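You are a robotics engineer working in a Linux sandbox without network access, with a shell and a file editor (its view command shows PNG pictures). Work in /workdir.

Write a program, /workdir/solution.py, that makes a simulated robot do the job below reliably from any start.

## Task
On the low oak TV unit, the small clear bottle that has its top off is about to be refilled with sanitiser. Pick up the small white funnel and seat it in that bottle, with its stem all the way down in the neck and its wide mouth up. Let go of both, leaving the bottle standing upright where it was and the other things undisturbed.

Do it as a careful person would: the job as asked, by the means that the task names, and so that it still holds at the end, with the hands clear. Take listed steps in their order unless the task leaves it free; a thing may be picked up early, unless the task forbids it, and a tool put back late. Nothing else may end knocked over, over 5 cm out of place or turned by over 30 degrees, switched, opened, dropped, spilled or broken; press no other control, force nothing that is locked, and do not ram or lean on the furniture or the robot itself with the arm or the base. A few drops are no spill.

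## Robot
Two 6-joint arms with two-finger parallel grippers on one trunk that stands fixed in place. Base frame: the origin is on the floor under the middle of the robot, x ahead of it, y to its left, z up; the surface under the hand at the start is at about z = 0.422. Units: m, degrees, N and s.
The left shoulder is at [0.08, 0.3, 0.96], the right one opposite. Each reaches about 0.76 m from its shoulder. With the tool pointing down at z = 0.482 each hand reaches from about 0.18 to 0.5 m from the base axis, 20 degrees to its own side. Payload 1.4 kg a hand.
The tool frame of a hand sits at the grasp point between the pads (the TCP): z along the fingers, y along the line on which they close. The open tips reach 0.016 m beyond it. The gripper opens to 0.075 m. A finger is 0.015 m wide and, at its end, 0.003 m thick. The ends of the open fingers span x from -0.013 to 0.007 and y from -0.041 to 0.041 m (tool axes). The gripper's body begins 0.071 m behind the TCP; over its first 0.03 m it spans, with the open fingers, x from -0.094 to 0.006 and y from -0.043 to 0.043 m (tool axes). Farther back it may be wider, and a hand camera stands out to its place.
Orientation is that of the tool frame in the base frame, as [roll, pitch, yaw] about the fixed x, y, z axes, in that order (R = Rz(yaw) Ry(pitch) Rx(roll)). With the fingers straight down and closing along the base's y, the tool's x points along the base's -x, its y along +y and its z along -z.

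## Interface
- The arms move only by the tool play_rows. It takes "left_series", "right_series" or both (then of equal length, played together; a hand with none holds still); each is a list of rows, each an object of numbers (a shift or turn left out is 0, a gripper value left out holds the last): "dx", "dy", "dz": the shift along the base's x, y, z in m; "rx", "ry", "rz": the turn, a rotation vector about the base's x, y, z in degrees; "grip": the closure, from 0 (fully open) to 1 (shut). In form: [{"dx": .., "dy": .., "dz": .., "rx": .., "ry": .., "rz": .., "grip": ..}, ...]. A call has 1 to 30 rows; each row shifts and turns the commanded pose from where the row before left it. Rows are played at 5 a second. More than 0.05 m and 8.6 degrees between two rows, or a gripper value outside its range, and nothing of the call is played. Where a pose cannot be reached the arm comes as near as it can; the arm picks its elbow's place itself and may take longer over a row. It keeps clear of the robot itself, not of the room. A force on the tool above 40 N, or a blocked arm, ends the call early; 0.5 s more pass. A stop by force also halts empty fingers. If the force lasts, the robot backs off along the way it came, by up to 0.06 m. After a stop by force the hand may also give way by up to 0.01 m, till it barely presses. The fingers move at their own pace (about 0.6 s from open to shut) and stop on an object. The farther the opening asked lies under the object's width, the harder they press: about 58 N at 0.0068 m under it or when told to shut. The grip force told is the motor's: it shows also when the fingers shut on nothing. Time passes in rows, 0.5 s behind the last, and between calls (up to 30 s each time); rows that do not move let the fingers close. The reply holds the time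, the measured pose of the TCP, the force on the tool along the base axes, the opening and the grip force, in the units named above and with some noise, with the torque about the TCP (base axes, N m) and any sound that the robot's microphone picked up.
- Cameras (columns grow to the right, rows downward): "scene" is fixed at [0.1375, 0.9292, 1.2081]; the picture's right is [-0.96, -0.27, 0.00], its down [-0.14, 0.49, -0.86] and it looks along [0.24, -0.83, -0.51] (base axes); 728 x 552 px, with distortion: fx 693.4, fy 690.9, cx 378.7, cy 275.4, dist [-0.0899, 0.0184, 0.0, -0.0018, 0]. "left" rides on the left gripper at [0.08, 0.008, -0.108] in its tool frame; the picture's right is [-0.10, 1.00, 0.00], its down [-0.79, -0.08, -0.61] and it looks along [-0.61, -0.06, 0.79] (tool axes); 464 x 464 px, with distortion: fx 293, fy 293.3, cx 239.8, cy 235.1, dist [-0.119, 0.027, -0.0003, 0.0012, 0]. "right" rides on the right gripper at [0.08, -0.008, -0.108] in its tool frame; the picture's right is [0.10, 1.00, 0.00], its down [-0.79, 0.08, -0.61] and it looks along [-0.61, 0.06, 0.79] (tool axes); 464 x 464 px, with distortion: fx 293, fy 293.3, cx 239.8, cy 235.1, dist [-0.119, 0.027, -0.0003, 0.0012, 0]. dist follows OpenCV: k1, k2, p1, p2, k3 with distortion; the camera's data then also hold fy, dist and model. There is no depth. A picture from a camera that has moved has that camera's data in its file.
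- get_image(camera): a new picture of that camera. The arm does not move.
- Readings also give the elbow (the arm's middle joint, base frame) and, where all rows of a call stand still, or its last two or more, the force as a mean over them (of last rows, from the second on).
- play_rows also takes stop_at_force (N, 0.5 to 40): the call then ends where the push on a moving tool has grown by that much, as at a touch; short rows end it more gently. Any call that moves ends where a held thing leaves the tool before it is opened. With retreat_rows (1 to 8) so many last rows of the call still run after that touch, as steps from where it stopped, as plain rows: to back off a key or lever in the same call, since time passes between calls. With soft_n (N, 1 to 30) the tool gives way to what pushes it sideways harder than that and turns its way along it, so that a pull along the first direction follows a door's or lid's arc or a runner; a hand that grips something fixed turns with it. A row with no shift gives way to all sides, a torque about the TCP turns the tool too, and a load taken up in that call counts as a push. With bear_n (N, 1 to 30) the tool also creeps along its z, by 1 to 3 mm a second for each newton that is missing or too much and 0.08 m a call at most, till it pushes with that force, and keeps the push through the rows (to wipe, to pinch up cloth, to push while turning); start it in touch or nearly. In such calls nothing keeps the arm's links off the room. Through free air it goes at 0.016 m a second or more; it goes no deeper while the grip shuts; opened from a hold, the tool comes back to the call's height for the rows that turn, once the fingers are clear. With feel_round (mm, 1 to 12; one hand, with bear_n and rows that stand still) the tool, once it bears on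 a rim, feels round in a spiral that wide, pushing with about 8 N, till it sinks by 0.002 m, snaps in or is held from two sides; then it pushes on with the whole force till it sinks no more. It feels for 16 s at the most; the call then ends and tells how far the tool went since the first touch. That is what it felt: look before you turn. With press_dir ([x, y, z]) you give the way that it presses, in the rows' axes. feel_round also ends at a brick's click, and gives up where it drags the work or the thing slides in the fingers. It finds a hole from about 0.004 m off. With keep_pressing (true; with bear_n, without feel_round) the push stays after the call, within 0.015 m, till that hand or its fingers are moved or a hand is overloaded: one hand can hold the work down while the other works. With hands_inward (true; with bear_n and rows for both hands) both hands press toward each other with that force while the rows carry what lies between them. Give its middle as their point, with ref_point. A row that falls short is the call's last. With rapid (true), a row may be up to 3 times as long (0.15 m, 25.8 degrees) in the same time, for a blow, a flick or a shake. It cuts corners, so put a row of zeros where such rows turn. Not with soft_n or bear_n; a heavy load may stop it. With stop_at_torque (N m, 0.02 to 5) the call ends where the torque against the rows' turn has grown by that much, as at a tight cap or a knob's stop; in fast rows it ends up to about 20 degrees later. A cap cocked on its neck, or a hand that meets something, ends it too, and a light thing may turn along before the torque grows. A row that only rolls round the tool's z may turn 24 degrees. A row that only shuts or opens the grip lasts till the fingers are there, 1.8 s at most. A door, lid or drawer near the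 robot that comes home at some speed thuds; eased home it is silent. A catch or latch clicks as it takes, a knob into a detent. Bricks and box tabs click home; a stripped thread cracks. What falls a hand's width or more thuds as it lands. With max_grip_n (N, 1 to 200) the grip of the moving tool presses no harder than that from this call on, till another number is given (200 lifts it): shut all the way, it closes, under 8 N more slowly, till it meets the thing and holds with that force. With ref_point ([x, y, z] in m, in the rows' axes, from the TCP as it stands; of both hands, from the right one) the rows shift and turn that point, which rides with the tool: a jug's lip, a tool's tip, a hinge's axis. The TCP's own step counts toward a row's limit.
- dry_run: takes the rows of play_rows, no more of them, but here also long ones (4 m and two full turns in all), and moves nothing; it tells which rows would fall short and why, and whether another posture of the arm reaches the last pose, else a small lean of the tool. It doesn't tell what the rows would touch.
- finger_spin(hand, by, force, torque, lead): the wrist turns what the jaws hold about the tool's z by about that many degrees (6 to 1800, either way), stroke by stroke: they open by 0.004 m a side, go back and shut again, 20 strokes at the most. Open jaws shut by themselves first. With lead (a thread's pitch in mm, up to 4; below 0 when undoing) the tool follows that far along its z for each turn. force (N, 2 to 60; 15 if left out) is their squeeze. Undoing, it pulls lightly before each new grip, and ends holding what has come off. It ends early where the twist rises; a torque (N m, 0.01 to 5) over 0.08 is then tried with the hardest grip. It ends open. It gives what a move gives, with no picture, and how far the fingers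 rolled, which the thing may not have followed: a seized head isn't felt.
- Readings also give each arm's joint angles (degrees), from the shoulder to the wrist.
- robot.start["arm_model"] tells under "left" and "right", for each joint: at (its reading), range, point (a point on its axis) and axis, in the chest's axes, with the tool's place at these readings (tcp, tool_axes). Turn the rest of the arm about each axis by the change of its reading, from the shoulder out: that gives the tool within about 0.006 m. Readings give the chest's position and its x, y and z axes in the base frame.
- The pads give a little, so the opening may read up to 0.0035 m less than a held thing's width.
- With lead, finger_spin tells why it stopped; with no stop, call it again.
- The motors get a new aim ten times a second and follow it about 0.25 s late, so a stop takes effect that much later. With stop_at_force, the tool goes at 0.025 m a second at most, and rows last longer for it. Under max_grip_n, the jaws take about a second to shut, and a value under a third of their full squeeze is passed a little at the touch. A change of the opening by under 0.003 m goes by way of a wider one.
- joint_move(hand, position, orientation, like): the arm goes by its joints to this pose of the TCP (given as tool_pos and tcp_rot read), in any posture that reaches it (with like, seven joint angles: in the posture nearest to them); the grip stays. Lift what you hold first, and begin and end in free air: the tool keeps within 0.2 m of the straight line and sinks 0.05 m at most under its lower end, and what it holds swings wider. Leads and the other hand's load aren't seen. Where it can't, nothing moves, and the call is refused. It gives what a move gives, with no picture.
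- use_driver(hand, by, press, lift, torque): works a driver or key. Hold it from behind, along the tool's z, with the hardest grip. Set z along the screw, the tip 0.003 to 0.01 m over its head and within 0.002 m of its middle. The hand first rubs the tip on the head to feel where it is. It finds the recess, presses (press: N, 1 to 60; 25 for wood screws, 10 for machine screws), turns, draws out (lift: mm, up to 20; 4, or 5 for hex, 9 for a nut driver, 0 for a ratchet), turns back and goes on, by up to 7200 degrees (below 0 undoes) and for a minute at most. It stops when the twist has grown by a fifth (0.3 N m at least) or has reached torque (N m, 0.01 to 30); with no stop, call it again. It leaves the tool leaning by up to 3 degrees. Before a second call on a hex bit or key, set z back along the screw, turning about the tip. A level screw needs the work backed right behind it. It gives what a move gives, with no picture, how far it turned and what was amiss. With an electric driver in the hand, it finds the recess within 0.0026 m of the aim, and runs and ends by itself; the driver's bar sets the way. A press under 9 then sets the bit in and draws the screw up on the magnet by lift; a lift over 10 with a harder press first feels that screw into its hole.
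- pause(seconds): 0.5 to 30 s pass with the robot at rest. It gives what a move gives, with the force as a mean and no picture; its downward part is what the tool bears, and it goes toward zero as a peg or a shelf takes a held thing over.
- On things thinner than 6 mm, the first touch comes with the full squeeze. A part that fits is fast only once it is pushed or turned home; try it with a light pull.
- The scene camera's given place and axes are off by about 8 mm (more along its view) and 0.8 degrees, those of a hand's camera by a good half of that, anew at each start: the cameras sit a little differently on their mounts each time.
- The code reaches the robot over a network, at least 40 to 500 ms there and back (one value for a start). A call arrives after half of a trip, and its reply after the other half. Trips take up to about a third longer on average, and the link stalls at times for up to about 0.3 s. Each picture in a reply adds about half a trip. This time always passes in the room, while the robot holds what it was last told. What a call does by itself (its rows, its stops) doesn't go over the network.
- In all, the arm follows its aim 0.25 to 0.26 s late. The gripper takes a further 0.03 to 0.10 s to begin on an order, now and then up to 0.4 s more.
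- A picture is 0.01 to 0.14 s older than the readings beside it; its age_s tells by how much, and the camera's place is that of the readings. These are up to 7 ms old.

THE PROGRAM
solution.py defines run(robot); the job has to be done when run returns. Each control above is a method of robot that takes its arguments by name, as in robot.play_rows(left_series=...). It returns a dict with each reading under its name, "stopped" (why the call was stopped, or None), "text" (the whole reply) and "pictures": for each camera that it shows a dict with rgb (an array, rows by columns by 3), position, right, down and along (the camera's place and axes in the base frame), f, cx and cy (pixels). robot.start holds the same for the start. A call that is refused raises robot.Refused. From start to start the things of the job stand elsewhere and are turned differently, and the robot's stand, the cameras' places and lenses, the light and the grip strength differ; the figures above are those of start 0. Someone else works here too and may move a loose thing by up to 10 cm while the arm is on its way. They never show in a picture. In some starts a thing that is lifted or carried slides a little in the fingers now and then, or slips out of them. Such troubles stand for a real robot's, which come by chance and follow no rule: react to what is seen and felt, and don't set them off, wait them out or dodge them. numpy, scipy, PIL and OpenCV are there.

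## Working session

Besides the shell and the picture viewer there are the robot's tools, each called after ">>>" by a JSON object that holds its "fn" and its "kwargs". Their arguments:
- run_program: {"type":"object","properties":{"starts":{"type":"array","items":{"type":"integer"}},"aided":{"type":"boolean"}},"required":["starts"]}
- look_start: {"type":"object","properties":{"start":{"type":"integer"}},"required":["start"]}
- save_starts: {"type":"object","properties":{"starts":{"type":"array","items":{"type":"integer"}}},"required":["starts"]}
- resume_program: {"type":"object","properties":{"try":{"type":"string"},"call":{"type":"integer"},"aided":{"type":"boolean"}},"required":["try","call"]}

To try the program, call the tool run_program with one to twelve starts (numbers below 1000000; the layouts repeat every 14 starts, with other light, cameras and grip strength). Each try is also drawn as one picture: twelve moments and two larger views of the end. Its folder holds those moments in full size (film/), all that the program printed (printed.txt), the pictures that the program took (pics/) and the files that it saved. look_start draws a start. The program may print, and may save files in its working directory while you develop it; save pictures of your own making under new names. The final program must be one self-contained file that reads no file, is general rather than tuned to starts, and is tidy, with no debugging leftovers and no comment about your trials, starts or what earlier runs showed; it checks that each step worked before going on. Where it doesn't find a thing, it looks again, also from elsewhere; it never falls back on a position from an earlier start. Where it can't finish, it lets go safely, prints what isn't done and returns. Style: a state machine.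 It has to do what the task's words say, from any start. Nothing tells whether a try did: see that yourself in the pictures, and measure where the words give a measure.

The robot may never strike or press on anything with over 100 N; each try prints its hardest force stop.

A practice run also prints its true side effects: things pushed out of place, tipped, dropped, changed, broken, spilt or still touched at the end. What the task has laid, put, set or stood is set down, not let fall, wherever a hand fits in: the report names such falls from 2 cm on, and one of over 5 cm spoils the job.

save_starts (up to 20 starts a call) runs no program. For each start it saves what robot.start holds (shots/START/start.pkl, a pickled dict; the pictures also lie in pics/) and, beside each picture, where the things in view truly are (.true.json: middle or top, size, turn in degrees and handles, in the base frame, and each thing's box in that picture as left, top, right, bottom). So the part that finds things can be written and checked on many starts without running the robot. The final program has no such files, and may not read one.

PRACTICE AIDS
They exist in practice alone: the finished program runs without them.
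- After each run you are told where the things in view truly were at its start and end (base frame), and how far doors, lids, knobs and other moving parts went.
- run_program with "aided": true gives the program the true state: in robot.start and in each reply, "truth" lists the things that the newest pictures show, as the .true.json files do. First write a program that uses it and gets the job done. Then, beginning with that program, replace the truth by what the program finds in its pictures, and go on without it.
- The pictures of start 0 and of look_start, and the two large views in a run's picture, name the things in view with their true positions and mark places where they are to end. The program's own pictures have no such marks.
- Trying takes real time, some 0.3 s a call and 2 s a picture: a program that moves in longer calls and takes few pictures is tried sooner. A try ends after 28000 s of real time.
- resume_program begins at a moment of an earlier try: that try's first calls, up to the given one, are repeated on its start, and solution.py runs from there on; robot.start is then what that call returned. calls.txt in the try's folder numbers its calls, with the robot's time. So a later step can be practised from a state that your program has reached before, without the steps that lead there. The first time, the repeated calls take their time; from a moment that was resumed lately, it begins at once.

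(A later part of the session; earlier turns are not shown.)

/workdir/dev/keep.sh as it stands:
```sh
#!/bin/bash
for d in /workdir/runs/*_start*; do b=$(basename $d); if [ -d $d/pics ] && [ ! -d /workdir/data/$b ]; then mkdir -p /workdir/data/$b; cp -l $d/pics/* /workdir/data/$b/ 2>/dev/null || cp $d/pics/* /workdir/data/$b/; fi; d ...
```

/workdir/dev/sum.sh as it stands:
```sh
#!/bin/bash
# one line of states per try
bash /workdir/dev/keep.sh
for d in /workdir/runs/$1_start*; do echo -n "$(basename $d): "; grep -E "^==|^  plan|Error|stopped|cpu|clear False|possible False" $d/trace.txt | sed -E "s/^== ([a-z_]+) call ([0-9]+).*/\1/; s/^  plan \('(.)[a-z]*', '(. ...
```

>>> {"fn": "run_program", "kwargs": {"starts": [2030,2032,2033,2034,2035,2036,2037,2038,2039,2040,2041,2043], "aided": true}}

```text
start 2030: the program ran to its end; ended at 142 s after 70 calls; force stops 0; side effects: none; picture: runs/057_start2030/film.png
truly, at the start (base frame, m): small funnel middle [0.536, 0.137, 0.445], turned -7.0 degrees; small white-topped spray bottle middle [0.486, -0.017, 0.467], turned -60.0 degrees; large black pump head middle [0.409, -0.158, 0.654], slid to -0.0 (shut 0.0, open 0.014); large black pump top middle [0.405, -0.163, 0.531], turned 165.0 degrees; large black-topped pump bottle middle [0.405, -0.163, 0.52], turned 165.0 degrees; small pink pump middle [0.565, -0.005, 0.533], slid to -0.0 (shut 0.0, open 0.006); pink pump top middle [0.561, -0.001, 0.474], turned -41.0 degrees; pink spray button middle [0.623, 0.057, 0.533], slid to -0.0 (shut 0.0, open 0.005); clear spray cover middle [0.623, 0.057, 0.529], turned -35.0 degrees; small pink-topped lotion bottle middle [0.561, -0.001, 0.467], turned -41.0 degrees; pink spray top middle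 [0.623, 0.057, 0.475], turned -35.0 degrees; small pink-topped spray bottle middle [0.623, 0.057, 0.467], turned -35.0 degrees
truly, at the end (base frame, m): small funnel middle [0.486, -0.017, 0.515], turned 2.0 degrees; small white-topped spray bottle middle [0.486, -0.017, 0.467], turned -60.0 degrees; large black pump head middle [0.409, -0.158, 0.654], slid to -0.0 (shut 0.0, open 0.014); large black pump top middle [0.405, -0.163, 0.531], turned 165.0 degrees; large black-topped pump bottle middle [0.405, -0.163, 0.52], turned 165.0 degrees
truly, parts that move: large black pump head slides from 0 (shut) to 14 (open) mm: -0 at the start, -0 to -0 on the way, -0 at the end; small pink pump slides from 0 (shut) to 6 (open) mm: -0 at the start, -0 to -0 on the way, -0 at the end; pink spray button slides from 0 (shut) to 5 (open) mm: -0 at the start, -0 to -0 on the way, -0 at the end; white spray button slides from 0 (shut) to 5 (open) mm: -0 at the start, -0 to -0 on the way, -0 at the end
Done: the funnel is seated in the bottle.

start 2032: the program ran to its end; ended at 333 s after 127 calls; force stops 0; side effects: none; picture: runs/057_start2032/film.png
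truly, at the start (base frame, m): small funnel middle [0.53, 0.112, 0.445], turned 147.0 degrees; small white-topped spray bottle middle [0.621, -0.085, 0.467], turned 98.0 degrees; large black pump head middle [0.409, -0.158, 0.654], slid to -0.0 (shut 0.0, open 0.014); large black pump top middle [0.405, -0.163, 0.531], turned 165.0 degrees; large black-topped pump bottle middle [0.405, -0.163, 0.52], turned 165.0 degrees; small pink pump middle [0.565, -0.005, 0.533], slid to -0.0 (shut 0.0, open 0.006); pink pump top middle [0.561, -0.001, 0.474], turned -41.0 degrees; pink spray button middle [0.623, 0.057, 0.533], slid to -0.0 (shut 0.0, open 0.005); clear spray cover middle [0.623, 0.057, 0.529], turned -35.0 degrees; small pink-topped lotion bottle middle [0.561, -0.001, 0.467], turned -41.0 degrees; pink spray top middle [0.623, 0.057, 0.475], turned -35.0 degrees; small pink-topped spray bottle middle [0.623, 0.057, 0.467], turned -35.0 degrees
truly, at the end (base frame, m): small funnel middle [0.621, -0.085, 0.515], turned 163.0 degrees; small white-topped spray bottle middle [0.621, -0.085, 0.467], turned 98.0 degrees; large black pump head middle [0.409, -0.158, 0.654], slid to -0.0 (shut 0.0, open 0.014); large black pump top middle [0.405, -0.163, 0.531], turned 165.0 degrees; large black-topped pump bottle middle [0.405, -0.163, 0.52], turned 165.0 degrees
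truly, parts that move: large black pump head slides from 0 (shut) to 14 (open) mm: -0 at the start, -0 to -0 on the way, -0 at the end; small pink pump slides from 0 (shut) to 6 (open) mm: -0 at the start, -0 to -0 on the way, -0 at the end; pink spray button slides from 0 (shut) to 5 (open) mm: -0 at the start, -0 to -0 on the way, -0 at the end; white spray button slides from 0 (shut) to 5 (open) mm: -0 at the start, -0 to -0 on the way, -0 at the end
Done: the funnel is seated in the bottle.

start 2033: the program ran to its end; ended at 395 s after 100 calls; force stops 0; side effects: funnel tipped; picture: runs/057_start2033/film.png
truly, at the start (base frame, m): small funnel middle [0.511, -0.025, 0.445], turned -47.0 degrees; small white-topped spray bottle middle [0.435, 0.063, 0.467], turned -90.0 degrees; large black pump head middle [0.409, -0.158, 0.654], slid to -0.0 (shut 0.0, open 0.014); large black pump top middle [0.405, -0.163, 0.531], turned 165.0 degrees; pink spray button middle [0.623, 0.057, 0.533], slid to -0.0 (shut 0.0, open 0.005); clear spray cover middle [0.623, 0.057, 0.529], turned -35.0 degrees; large black-topped pump bottle middle [0.405, -0.163, 0.52], turned 165.0 degrees; small pink pump middle [0.565, -0.005, 0.533], slid to -0.0 (shut 0.0, open 0.006); pink spray top middle [0.623, 0.057, 0.475], turned -35.0 degrees; pink pump top middle [0.561, -0.001, 0.474], turned -41.0 degrees; small pink-topped spray bottle middle [0.623, 0.057, 0.467], turned -35.0 degrees; small pink-topped lotion bottle middle [0.561, -0.001, 0.467], turned -41.0 degrees; white spray button middle [0.725, 0.092, 0.432], slid to -0.0 (shut 0.0, open 0.005); clear spray cover middle [0.728, 0.089, 0.432], turned -135.0 degrees
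truly, at the end (base frame, m): small funnel middle [0.549, -0.123, 0.435], turned 12.0 degrees; small white-topped spray bottle middle [0.435, 0.063, 0.467], turned -90.0 degrees; large black pump head middle [0.409, -0.158, 0.654], slid to -0.0 (shut 0.0, open 0.014); large black pump top middle [0.405, -0.163, 0.531], turned 165.0 degrees; large black-topped pump bottle middle [0.405, -0.163, 0.52], turned 165.0 degrees
truly, parts that move: large black pump head slides from 0 (shut) to 14 (open) mm: -0 at the start, -0 to -0 on the way, -0 at the end; pink spray button slides from 0 (shut) to 5 (open) mm: -0 at the start, -0 to -0 on the way, -0 at the end; small pink pump slides from 0 (shut) to 6 (open) mm: -0 at the start, -0 to -0 on the way, -0 at the end; white spray button slides from 0 (shut) to 5 (open) mm: -0 at the start, -0 to -0 on the way, -0 at the end
Not done: the funnel is not seated in the bottle, as no hand can take it there.

start 2034: the program ran to its end; ended at 227 s after 88 calls; force stops 0; side effects: none; picture: runs/057_start2034/film.png
truly, at the start (base frame, m): small funnel middle [0.589, 0.19, 0.445], turned -132.0 degrees; small white-topped spray bottle middle [0.453, -0.035, 0.467], turned -133.0 degrees; large black pump head middle [0.409, -0.158, 0.654], slid to -0.0 (shut 0.0, open 0.014); large black pump top middle [0.405, -0.163, 0.531], turned 165.0 degrees; large black-topped pump bottle middle [0.405, -0.163, 0.52], turned 165.0 degrees; pink spray button middle [0.623, 0.057, 0.533], slid to -0.0 (shut 0.0, open 0.005); clear spray cover middle [0.623, 0.057, 0.529], turned -35.0 degrees; small pink pump middle [0.565, -0.005, 0.533], slid to -0.0 (shut 0.0, open 0.006); pink spray top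 middle [0.623, 0.057, 0.475], turned -35.0 degrees; pink pump top middle [0.561, -0.001, 0.474], turned -41.0 degrees; small pink-topped lotion bottle middle [0.561, -0.001, 0.467], turned -41.0 degrees; small pink-topped spray bottle middle [0.623, 0.057, 0.467], turned -35.0 degrees
truly, at the end (base frame, m): small funnel middle [0.452, -0.035, 0.515], turned -47.0 degrees; small white-topped spray bottle middle [0.452, -0.035, 0.467], turned -133.0 degrees; large black pump head middle [0.409, -0.158, 0.654], slid to -0.0 (shut 0.0, open 0.014); large black pump top middle [0.405, -0.163, 0.531], turned 165.0 degrees; large black-topped pump bottle middle [0.405, -0.163, 0.52], turned 165.0 degrees
truly, parts that move: large black pump head slides from 0 (shut) to 14 (open) mm: -0 at the start, -0 to -0 on the way, -0 at the end; pink spray button slides from 0 (shut) to 5 (open) mm: -0 at the start, -0 to -0 on the way, -0 at the end; small pink pump slides from 0 (shut) to 6 (open) mm: -0 at the start, -0 to -0 on the way, -0 at the end; white spray button slides from 0 (shut) to 5 (open) mm: -0 at the start, -0 to -0 on the way, -0 at the end
Done: the funnel is seated in the bottle.

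start 2035: the program ran to its end; ended at 382 s after 161 calls; force stops 0; side effects: none; picture: runs/057_start2035/film.png
truly, at the start (base frame, m): small funnel middle [0.444, 0.035, 0.445], turned 91.0 degrees; small white-topped spray bottle middle [0.541, -0.094, 0.467], turned 49.0 degrees; large black pump head middle [0.373, -0.193, 0.654], slid to -0.0 (shut 0.0, open 0.014); large black pump top middle [0.37, -0.199, 0.531], turned 165.0 degrees; large black-topped pump bottle middle [0.37, -0.199, 0.52], turned 165.0 degrees; small pink pump middle [0.529, -0.04, 0.533], slid to -0.0 (shut 0.0, open 0.006); pink spray button middle [0.587, 0.022, 0.533], slid to -0.0 (shut 0.0, open 0.005); clear spray cover middle [0.587, 0.022, 0.529], turned -35.0 degrees; pink pump top middle [0.525, -0.037, 0.474], turned -41.0 degrees; pink spray top middle [0.587, 0.022, 0.475], turned -35.0 degrees; small pink-topped lotion bottle middle [0.525, -0.037, 0.467], turned -41.0 degrees; small pink-topped spray bottle middle [0.587, 0.022, 0.467], turned -35.0 degrees
truly, at the end (base frame, m): small funnel middle [0.541, -0.094, 0.515], turned -112.0 degrees; small white-topped spray bottle middle [0.541, -0.094, 0.467], turned 49.0 degrees; large black pump head middle [0.373, -0.193, 0.654], slid to -0.0 (shut 0.0, open 0.014); large black pump top middle [0.37, -0.199, 0.531], turned 165.0 degrees; large black-topped pump bottle middle [0.37, -0.199, 0.52], turned 165.0 degrees; small pink pump middle [0.529, -0.04, 0.533], slid to -0.0 (shut 0.0, open 0.006)
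truly, parts that move: large black pump head slides from 0 (shut) to 14 (open) mm: -0 at the start, -0 to -0 on the way, -0 at the end; small pink pump slides from 0 (shut) to 6 (open) mm: -0 at the start, -0 to -0 on the way, -0 at the end; pink spray button slides from 0 (shut) to 5 (open) mm: -0 at the start, -0 to -0 on the way, -0 at the end; white spray button slides from 0 (shut) to 5 (open) mm: -0 at the start, -0 to -0 on the way, -0 at the end
Done: the funnel is seated in the bottle.

start 2036: the program ran to its end; ended at 290 s after 112 calls; force stops 0; side effects: none; picture: runs/057_start2036/film.png
truly, at the start (base frame, m): small funnel middle [0.473, 0.064, 0.445], turned 59.0 degrees; small white-topped spray bottle middle [0.414, -0.107, 0.467], turned -81.0 degrees; large black pump head middle [0.373, -0.193, 0.654], slid to -0.0 (shut 0.0, open 0.014); large black pump top middle [0.37, -0.199, 0.531], turned 165.0 degrees; large black-topped pump bottle middle [0.37, -0.199, 0.52], turned 165.0 degrees; small pink pump middle [0.529, -0.04, 0.533], slid to -0.0 (shut 0.0, open 0.006); pink pump top middle [0.525, -0.037, 0.474], turned -41.0 degrees; pink spray button middle [0.587, 0.022, 0.533], slid to -0.0 (shut 0.0, open 0.005); clear spray cover middle [0.587, 0.022, 0.529], turned -35.0 degrees; pink spray top middle [0.587, 0.022, 0.475], turned -35.0 degrees; small pink-topped lotion bottle middle [0.525, -0.037, 0.467], turned -41.0 degrees; small pink-topped spray bottle middle [0.587, 0.022, 0.467], turned -35.0 degrees
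truly, at the end (base frame, m): small funnel middle [0.414, -0.107, 0.515], turned 2.0 degrees; small white-topped spray bottle middle [0.414, -0.107, 0.467], turned -81.0 degrees; large black pump head middle [0.373, -0.193, 0.654], slid to -0.0 (shut 0.0, open 0.014); large black pump top middle [0.37, -0.199, 0.531], turned 165.0 degrees; large black-topped pump bottle middle [0.37, -0.199, 0.52], turned 165.0 degrees; small pink pump middle [0.529, -0.04, 0.533], slid to -0.0 (shut 0.0, open 0.006)
truly, parts that move: large black pump head slides from 0 (shut) to 14 (open) mm: -0 at the start, -0 to -0 on the way, -0 at the end; small pink pump slides from 0 (shut) to 6 (open) mm: -0 at the start, -0 to -0 on the way, -0 at the end; pink spray button slides from 0 (shut) to 5 (open) mm: -0 at the start, -0 to -0 on the way, -0 at the end; white spray button slides from 0 (shut) to 5 (open) mm: -0 at the start, -0 to -0 on the way, -0 at the end
Done: the funnel is seated in the bottle.

start 2037: the program ran to its end; ended at 215 s after 77 calls; force stops 0; side effects: none; picture: runs/057_start2037/film.png
truly, at the start (base frame, m): small funnel middle [0.602, 0.188, 0.445], turned -130.0 degrees; small white-topped spray bottle middle [0.499, 0.015, 0.467], turned -10.0 degrees; large black pump head middle [0.409, -0.158, 0.654], slid to -0.0 (shut 0.0, open 0.014); large black pump top middle [0.405, -0.163, 0.531], turned 165.0 degrees; large black-topped pump bottle middle [0.405, -0.163, 0.52], turned 165.0 degrees; small pink pump middle [0.565, -0.005, 0.533], slid to -0.0 (shut 0.0, open 0.006); pink pump top middle [0.561, -0.001, 0.474], turned -41.0 degrees; pink spray button middle [0.623, 0.057, 0.533], slid to -0.0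 (shut 0.0, open 0.005); clear spray cover middle [0.623, 0.057, 0.529], turned -35.0 degrees; small pink-topped lotion bottle middle [0.561, -0.001, 0.467], turned -41.0 degrees; pink spray top middle [0.623, 0.057, 0.475], turned -35.0 degrees
truly, at the end (base frame, m): small funnel middle [0.499, 0.015, 0.515], turned -125.0 degrees; small white-topped spray bottle middle [0.499, 0.015, 0.467], turned -10.0 degrees; large black pump head middle [0.409, -0.158, 0.654], slid to -0.0 (shut 0.0, open 0.014); large black pump top middle [0.405, -0.163, 0.531], turned 165.0 degrees; large black-topped pump bottle middle [0.405, -0.163, 0.52], turned 165.0 degrees
truly, parts that move: large black pump head slides from 0 (shut) to 14 (open) mm: -0 at the start, -0 to -0 on the way, -0 at the end; small pink pump slides from 0 (shut) to 6 (open) mm: -0 at the start, -0 to -0 on the way, -0 at the end; pink spray button slides from 0 (shut) to 5 (open) mm: -0 at the start, -0 to -0 on the way, -0 at the end; white spray button slides from 0 (shut) to 5 (open) mm: -0 at the start, -0 to -0 on the way, -0 at the end
Done: the funnel is seated in the bottle.

start 2038: the program ran to its end; ended at 145 s after 64 calls; force stops 0; side effects: none; picture: runs/057_start2038/film.png
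truly, at the start (base frame, m): small funnel middle [0.423, -0.023, 0.445], turned -144.0 degrees; small white-topped spray bottle middle [0.556, -0.091, 0.467], turned -59.0 degrees; large black pump head middle [0.373, -0.193, 0.654], slid to -0.0 (shut 0.0, open 0.014); large black pump top middle [0.37, -0.199, 0.531], turned 165.0 degrees; small pink pump middle [0.529, -0.04, 0.533], slid to -0.0 (shut 0.0, open 0.006); pink spray button middle [0.587, 0.022, 0.533], slid to -0.0 (shut 0.0, open 0.005); clear spray cover middle [0.587, 0.022, 0.529], turned -35.0 degrees; pink pump top middle [0.525, -0.037, 0.474], turned -41.0 degrees; large black-topped pump bottle middle [0.37, -0.199, 0.52], turned 165.0 degrees; pink spray top middle [0.587, 0.022, 0.475], turned -35.0 degrees; small pink-topped lotion bottle middle [0.525, -0.037, 0.467], turned -41.0 degrees; small pink-topped spray bottle middle [0.587, 0.022, 0.467], turned -35.0 degrees; white spray button middle [0.69, 0.056, 0.432], slid to -0.0 (shut 0.0, open 0.005); clear spray cover middle [0.693, 0.054, 0.432], turned -135.0 degrees
truly, at the end (base frame, m): small funnel middle [0.556, -0.091, 0.515], turned -86.0 degrees; small white-topped spray bottle middle [0.556, -0.091, 0.467], turned -59.0 degrees; large black pump head middle [0.373, -0.193, 0.654], slid to -0.0 (shut 0.0, open 0.014); large black pump top middle [0.37, -0.199, 0.531], turned 165.0 degrees; large black-topped pump bottle middle [0.37, -0.199, 0.52], turned 165.0 degrees; small pink pump middle [0.529, -0.04, 0.533], slid to -0.0 (shut 0.0, open 0.006)
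truly, parts that move: large black pump head slides from 0 (shut) to 14 (open) mm: -0 at the start, -0 to -0 on the way, -0 at the end; small pink pump slides from 0 (shut) to 6 (open) mm: -0 at the start, -0 to -0 on the way, -0 at the end; pink spray button slides from 0 (shut) to 5 (open) mm: -0 at the start, -0 to -0 on the way, -0 at the end; white spray button slides from 0 (shut) to 5 (open) mm: -0 at the start, -0 to -0 on the way, -0 at the end
Done: the funnel is seated in the bottle.

start 2039: the program ran to its end; ended at 123 s after 69 calls; force stops 0; side effects: none; picture: runs/057_start2039/film.png
truly, at the start (base frame, m): small funnel middle [0.56, 0.16, 0.445], turned -67.0 degrees; small white-topped spray bottle middle [0.477, 0.087, 0.467], turned 123.0 degrees; large black pump head middle [0.444, -0.123, 0.654], slid to -0.0 (shut 0.0, open 0.014); large black pump top middle [0.441, -0.128, 0.531], turned 165.0 degrees; large black-topped pump bottle middle [0.441, -0.128, 0.52], turned 165.0 degrees; small pink pump middle [0.6, 0.031, 0.533], slid to -0.0 (shut 0.0, open 0.006); pink pump top middle [0.596, 0.034, 0.474], turned -41.0 degrees; small pink-topped lotion bottle middle [0.596, 0.034, 0.467], turned -41.0 degrees; pink spray button middle [0.658, 0.092, 0.533], slid to -0.0 (shut 0.0, open 0.005); clear spray cover middle [0.658, 0.092, 0.529], turned -35.0 degrees; pink spray top middle [0.658, 0.092, 0.475], turned -35.0 degrees; small pink-topped spray bottle middle [0.658, 0.092, 0.467], turned -35.0 degrees
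truly, at the end (base frame, m): small funnel middle [0.477, 0.087, 0.515], turned -46.0 degrees; small white-topped spray bottle middle [0.477, 0.087, 0.467], turned 123.0 degrees; large black pump head middle [0.444, -0.123, 0.654], slid to -0.0 (shut 0.0, open 0.014); large black pump top middle [0.441, -0.128, 0.531], turned 165.0 degrees; large black-topped pump bottle middle [0.441, -0.128, 0.52], turned 165.0 degrees
truly, parts that move: large black pump head slides from 0 (shut) to 14 (open) mm: -0 at the start, -0 to -0 on the way, -0 at the end; small pink pump slides from 0 (shut) to 6 (open) mm: -0 at the start, -0 to -0 on the way, -0 at the end; pink spray button slides from 0 (shut) to 5 (open) mm: -0 at the start, -0 to -0 on the way, -0 at the end; white spray button slides from 0 (shut) to 5 (open) mm: -0 at the start, -0 to -0 on the way, -0 at the end
Done: the funnel is seated in the bottle.

start 2040: the program ran to its end; ended at 143 s after 61 calls; force stops 0; side effects: none; picture: runs/057_start2040/film.png
truly, at the start (base frame, m): small funnel middle [0.545, 0.07, 0.445], turned 173.0 degrees; small white-topped spray bottle middle [0.452, -0.163, 0.467], turned 140.0 degrees; large black pump head middle [0.409, -0.229, 0.654], slid to -0.0 (shut 0.0, open 0.014); large black pump top middle [0.405, -0.234, 0.531], turned 165.0 degrees; large black-topped pump bottle middle [0.405, -0.234, 0.52], turned 165.0 degrees; small pink pump middle [0.565, -0.075, 0.533], slid to -0.0 (shut 0.0, open 0.006); pink pump top middle [0.561, -0.072, 0.474], turned -41.0 degrees; small pink-topped lotion bottle middle [0.561, -0.072, 0.467], turned -41.0 degrees; pink spray button middle [0.623, -0.014, 0.533], slid to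 -0.0 (shut 0.0, open 0.005); clear spray cover middle [0.623, -0.014, 0.529], turned -35.0 degrees; pink spray top middle [0.623, -0.014, 0.475], turned -35.0 degrees; small pink-topped spray bottle middle [0.623, -0.014, 0.467], turned -35.0 degrees
truly, at the end (base frame, m): small funnel middle [0.452, -0.163, 0.515], turned 154.0 degrees; small white-topped spray bottle middle [0.452, -0.163, 0.467], turned 140.0 degrees; large black pump head middle [0.409, -0.229, 0.654], slid to -0.0 (shut 0.0, open 0.014); large black pump top middle [0.405, -0.234, 0.531], turned 165.0 degrees; large black-topped pump bottle middle [0.405, -0.234, 0.52], turned 165.0 degrees
truly, parts that move: large black pump head slides from 0 (shut) to 14 (open) mm: -0 at the start, -0 to -0 on the way, -0 at the end; small pink pump slides from 0 (shut) to 6 (open) mm: -0 at the start, -0 to -0 on the way, -0 at the end; pink spray button slides from 0 (shut) to 5 (open) mm: -0 at the start, -0 to -0 on the way, -0 at the end; white spray button slides from 0 (shut) to 5 (open) mm: -0 at the start, -0 to -0 on the way, -0 at the end
Done: the funnel is seated in the bottle.

start 2041: the program ran to its end; ended at 176 s after 67 calls; force stops 0; side effects: none; picture: runs/057_start2041/film.png
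truly, at the start (base frame, m): small funnel middle [0.426, 0.028, 0.445], turned -70.0 degrees; small white-topped spray bottle middle [0.626, -0.129, 0.467], turned -176.0 degrees; large black pump head middle [0.409, -0.158, 0.654], slid to -0.0 (shut 0.0, open 0.014); large black pump top middle [0.405, -0.163, 0.531], turned 165.0 degrees; large black-topped pump bottle middle [0.405, -0.163, 0.52], turned 165.0 degrees; small pink pump middle [0.565, -0.005, 0.533], slid to -0.0 (shut 0.0, open 0.006); pink pump top middle [0.561, -0.001, 0.474], turned -41.0 degrees; pink spray button middle [0.623, 0.057, 0.533], slid to -0.0 (shut 0.0, open 0.005); clear spray cover middle [0.623, 0.057, 0.529], turned -35.0 degrees; pink spray top middle [0.623, 0.057, 0.475], turned -35.0 degrees; small pink-topped lotion bottle middle [0.561, -0.001, 0.467], turned -41.0 degrees; small pink-topped spray bottle middle [0.623, 0.057, 0.467], turned -35.0 degrees
truly, at the end (base frame, m): small funnel middle [0.626, -0.129, 0.515], turned -114.0 degrees; small white-topped spray bottle middle [0.626, -0.129, 0.467], turned -176.0 degrees; large black pump head middle [0.409, -0.158, 0.654], slid to -0.0 (shut 0.0, open 0.014); large black pump top middle [0.405, -0.163, 0.531], turned 165.0 degrees; large black-topped pump bottle middle [0.405, -0.163, 0.52], turned 165.0 degrees
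truly, parts that move: large black pump head slides from 0 (shut) to 14 (open) mm: -0 at the start, -0 to -0 on the way, -0 at the end; small pink pump slides from 0 (shut) to 6 (open) mm: -0 at the start, -0 to -0 on the way, -0 at the end; pink spray button slides from 0 (shut) to 5 (open) mm: -0 at the start, -0 to -0 on the way, -0 at the end; white spray button slides from 0 (shut) to 5 (open) mm: -0 at the start, -0 to -0 on the way, -0 at the end
Done: the funnel is seated in the bottle.

start 2043: the program ran to its end; ended at 142 s after 72 calls; force stops 0; side effects: none; picture: runs/057_start2043/film.png
truly, at the start (base frame, m): small funnel middle [0.504, 0.022, 0.445], turned 142.0 degrees; small white-topped spray bottle middle [0.639, -0.097, 0.467], turned -24.0 degrees; large black pump head middle [0.444, -0.193, 0.654], slid to -0.0 (shut 0.0, open 0.014); large black pump top middle [0.441, -0.199, 0.531], turned 165.0 degrees; large black-topped pump bottle middle [0.441, -0.199, 0.52], turned 165.0 degrees; small pink pump middle [0.6, -0.04, 0.533], slid to -0.0 (shut 0.0, open 0.006); pink pump top middle [0.596, -0.037, 0.474], turned -41.0 degrees; pink spray button middle [0.658, 0.022, 0.533], slid to -0.0 (shut 0.0, open 0.005); clear spray cover middle [0.658, 0.022, 0.529], turned -35.0 degrees; pink spray top middle [0.658, 0.022, 0.475], turned -35.0 degrees; small pink-topped lotion bottle middle [0.596, -0.037, 0.467], turned -41.0 degrees; small pink-topped spray bottle middle [0.658, 0.022, 0.467], turned -35.0 degrees
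truly, at the end (base frame, m): small funnel middle [0.639, -0.097, 0.515], turned 123.0 degrees; small white-topped spray bottle middle [0.639, -0.098, 0.467], turned -25.0 degrees; large black pump head middle [0.444, -0.193, 0.654], slid to -0.0 (shut 0.0, open 0.014); large black pump top middle [0.441, -0.199, 0.531], turned 165.0 degrees; large black-topped pump bottle middle [0.441, -0.199, 0.52], turned 165.0 degrees
truly, parts that move: large black pump head slides from 0 (shut) to 14 (open) mm: -0 at the start, -0 to -0 on the way, -0 at the end; small pink pump slides from 0 (shut) to 6 (open) mm: -0 at the start, -0 to -0 on the way, -0 at the end; pink spray button slides from 0 (shut) to 5 (open) mm: -0 at the start, -0 to -0 on the way, -0 at the end; white spray button slides from 0 (shut) to 5 (open) mm: -0 at the start, -0 to -0 on the way, -0 at the end
Done: the funnel is seated in the bottle.
```

```bash
cd /workdir; bash dev/sum.sh 057
```

```text
057_start2030: survey choose (lA30>538) approach reach (lA30>538) grip carry align enter insert check finish cpu 41 t=136
057_start2032: survey choose (lA38>469) approach reach (lA38>469) grip carry set_down survey choose (none) survey choose (rA48>538) approach reach (rA42>538) grip carry align enter insert check finish cpu 132 t=327
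057_start2033: survey choose (rA42>538) approach survey choose (none) survey choose (none) survey choose (none) survey choose (none) survey choose (rD6>444) approach reach (none) choose (none) give_up cpu 264 t=385
057_start2034: survey choose (lA42>538) approach reach (lA38>538) recover survey choose (lT17>444) approach reach (lB18>538) grip carry align enter insert check finish cpu 77 t=222
057_start2035: survey choose (rA38>538) approach reach (rA38>538) recover survey choose (lB-12>538) approach reach (lB18>469) grip carry set_down survey choose (rA38>538) approach reach (rA34>538) grip carry align enter withdraw enter insert check finish cpu 144 t=371
057_start2036: survey choose (lA46>538) approach reach (lA46>538) grip carry align recover choose (lA62>444) carry set_down put_back survey choose (lA38>538) approach reach (lA38>538) grip carry align enter insert check finish cpu 113 t=284
057_start2037: survey choose (lB28>538) approach survey choose (lA48>538) approach reach (lA46>538) grip carry align recover choose (lA40>532) carry align enter insert check finish cpu 88 t=209
057_start2038: survey choose (rA38>538) approach reach (rA38>538) grip carry align enter insert check finish cpu 50 t=139
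057_start2039: survey choose (lA42>538) approach reach (lA42>538) grip carry align enter insert check finish cpu 36 t=119
057_start2040: survey choose (lB28>538) approach reach (lB38>538) grip carry align enter insert check finish cpu 40 t=136
057_start2041: survey choose (rA46>538) approach reach (rA46>538) grip carry align enter insert check finish cpu 81 t=162
057_start2043: survey choose (rA42>538) approach reach (rA42>538) grip carry align enter insert check finish cpu 47 t=136
```

```bash
cd /workdir; ls; ls dev dev/old; ls runs | tail -30; wc -l src/*.py solution.py
```

```text
__pycache__
cache
data
dev
pics
runs
shots
solution.py
src
start0
dev:
build.py
calib.py
common.py
core.py
ed.py
ent.sh
exp1.py
exp2.py
exp3.py
exp4.py
exp5.py
exp6.py
exp7.py
exp8.py
hook.py
keep.sh
kin.py
lint.py
mont.py
moves.sh
nochest.py
old
pics.py
plot.py
replay.py
resume.py
sum.sh
t_body.py
t_cov.py
t_cov2.py
t_cov3.py
t_cov4.py
t_cov5.py
t_cov6.py
t_edge.py
t_exp2.py
t_exp5.py
t_far.py
t_follow.py
t_held.py
t_hold.py
t_lying.py
t_lying2.py
t_map.py
t_miss.py
t_miss2.py
t_moves.py
t_near.py
t_occ.py
t_opts.py
t_plan.py
t_plan2.py
t_plans.py
t_posts.py
t_push.py
t_rake.py
t_raw.py
t_reach.py
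t_rk.py
t_room.py
t_route.py
t_scale.py
t_seat.py
t_seq.py
t_show.py
t_slips.py
t_small.py
t_stall.py
t_te.py
t_tilt.py
t_tilt2.py
t_tmp.py
t_torque.py
t_trunk.py
t_trunk2.py
t_trunk3.py
t_trunk4.py
t_trunk5.py
t_tug.py
t_vis.py
t_why.py
t_why2.py
util.py
v_room.py
vis.py

dev/old:
final_v1.py
final_v2.py
final_v3.py
final_v4.py
src_ctx10a
src_ctx12a
src_ctx5a
src_ctx6a
src_ctx7a
src_ctx8a
src_ctx9a
src_v3
src_v4
051_start2012
051_start2013
052_start2014
052_start2015
052_start2016
052_start2017
052_start2018
052_start2019
052_start2020
052_start2021
052_start2022
052_start2023
052_start2024
052_start2025
053_start2023
054_start2023
055_start2023
056_start2023
057_start2030
057_start2032
057_start2033
057_start2034
057_start2035
057_start2036
057_start2037
057_start2038
057_start2039
057_start2040
057_start2041
057_start2043
    82 src/a_head.py
   231 src/b_vision.py
    89 src/c_scan.py
   317 src/d_arm.py
   108 src/e_room.py
   281 src/f_plan.py
   567 src/g_job.py
  1736 solution.py
  3411 total
```

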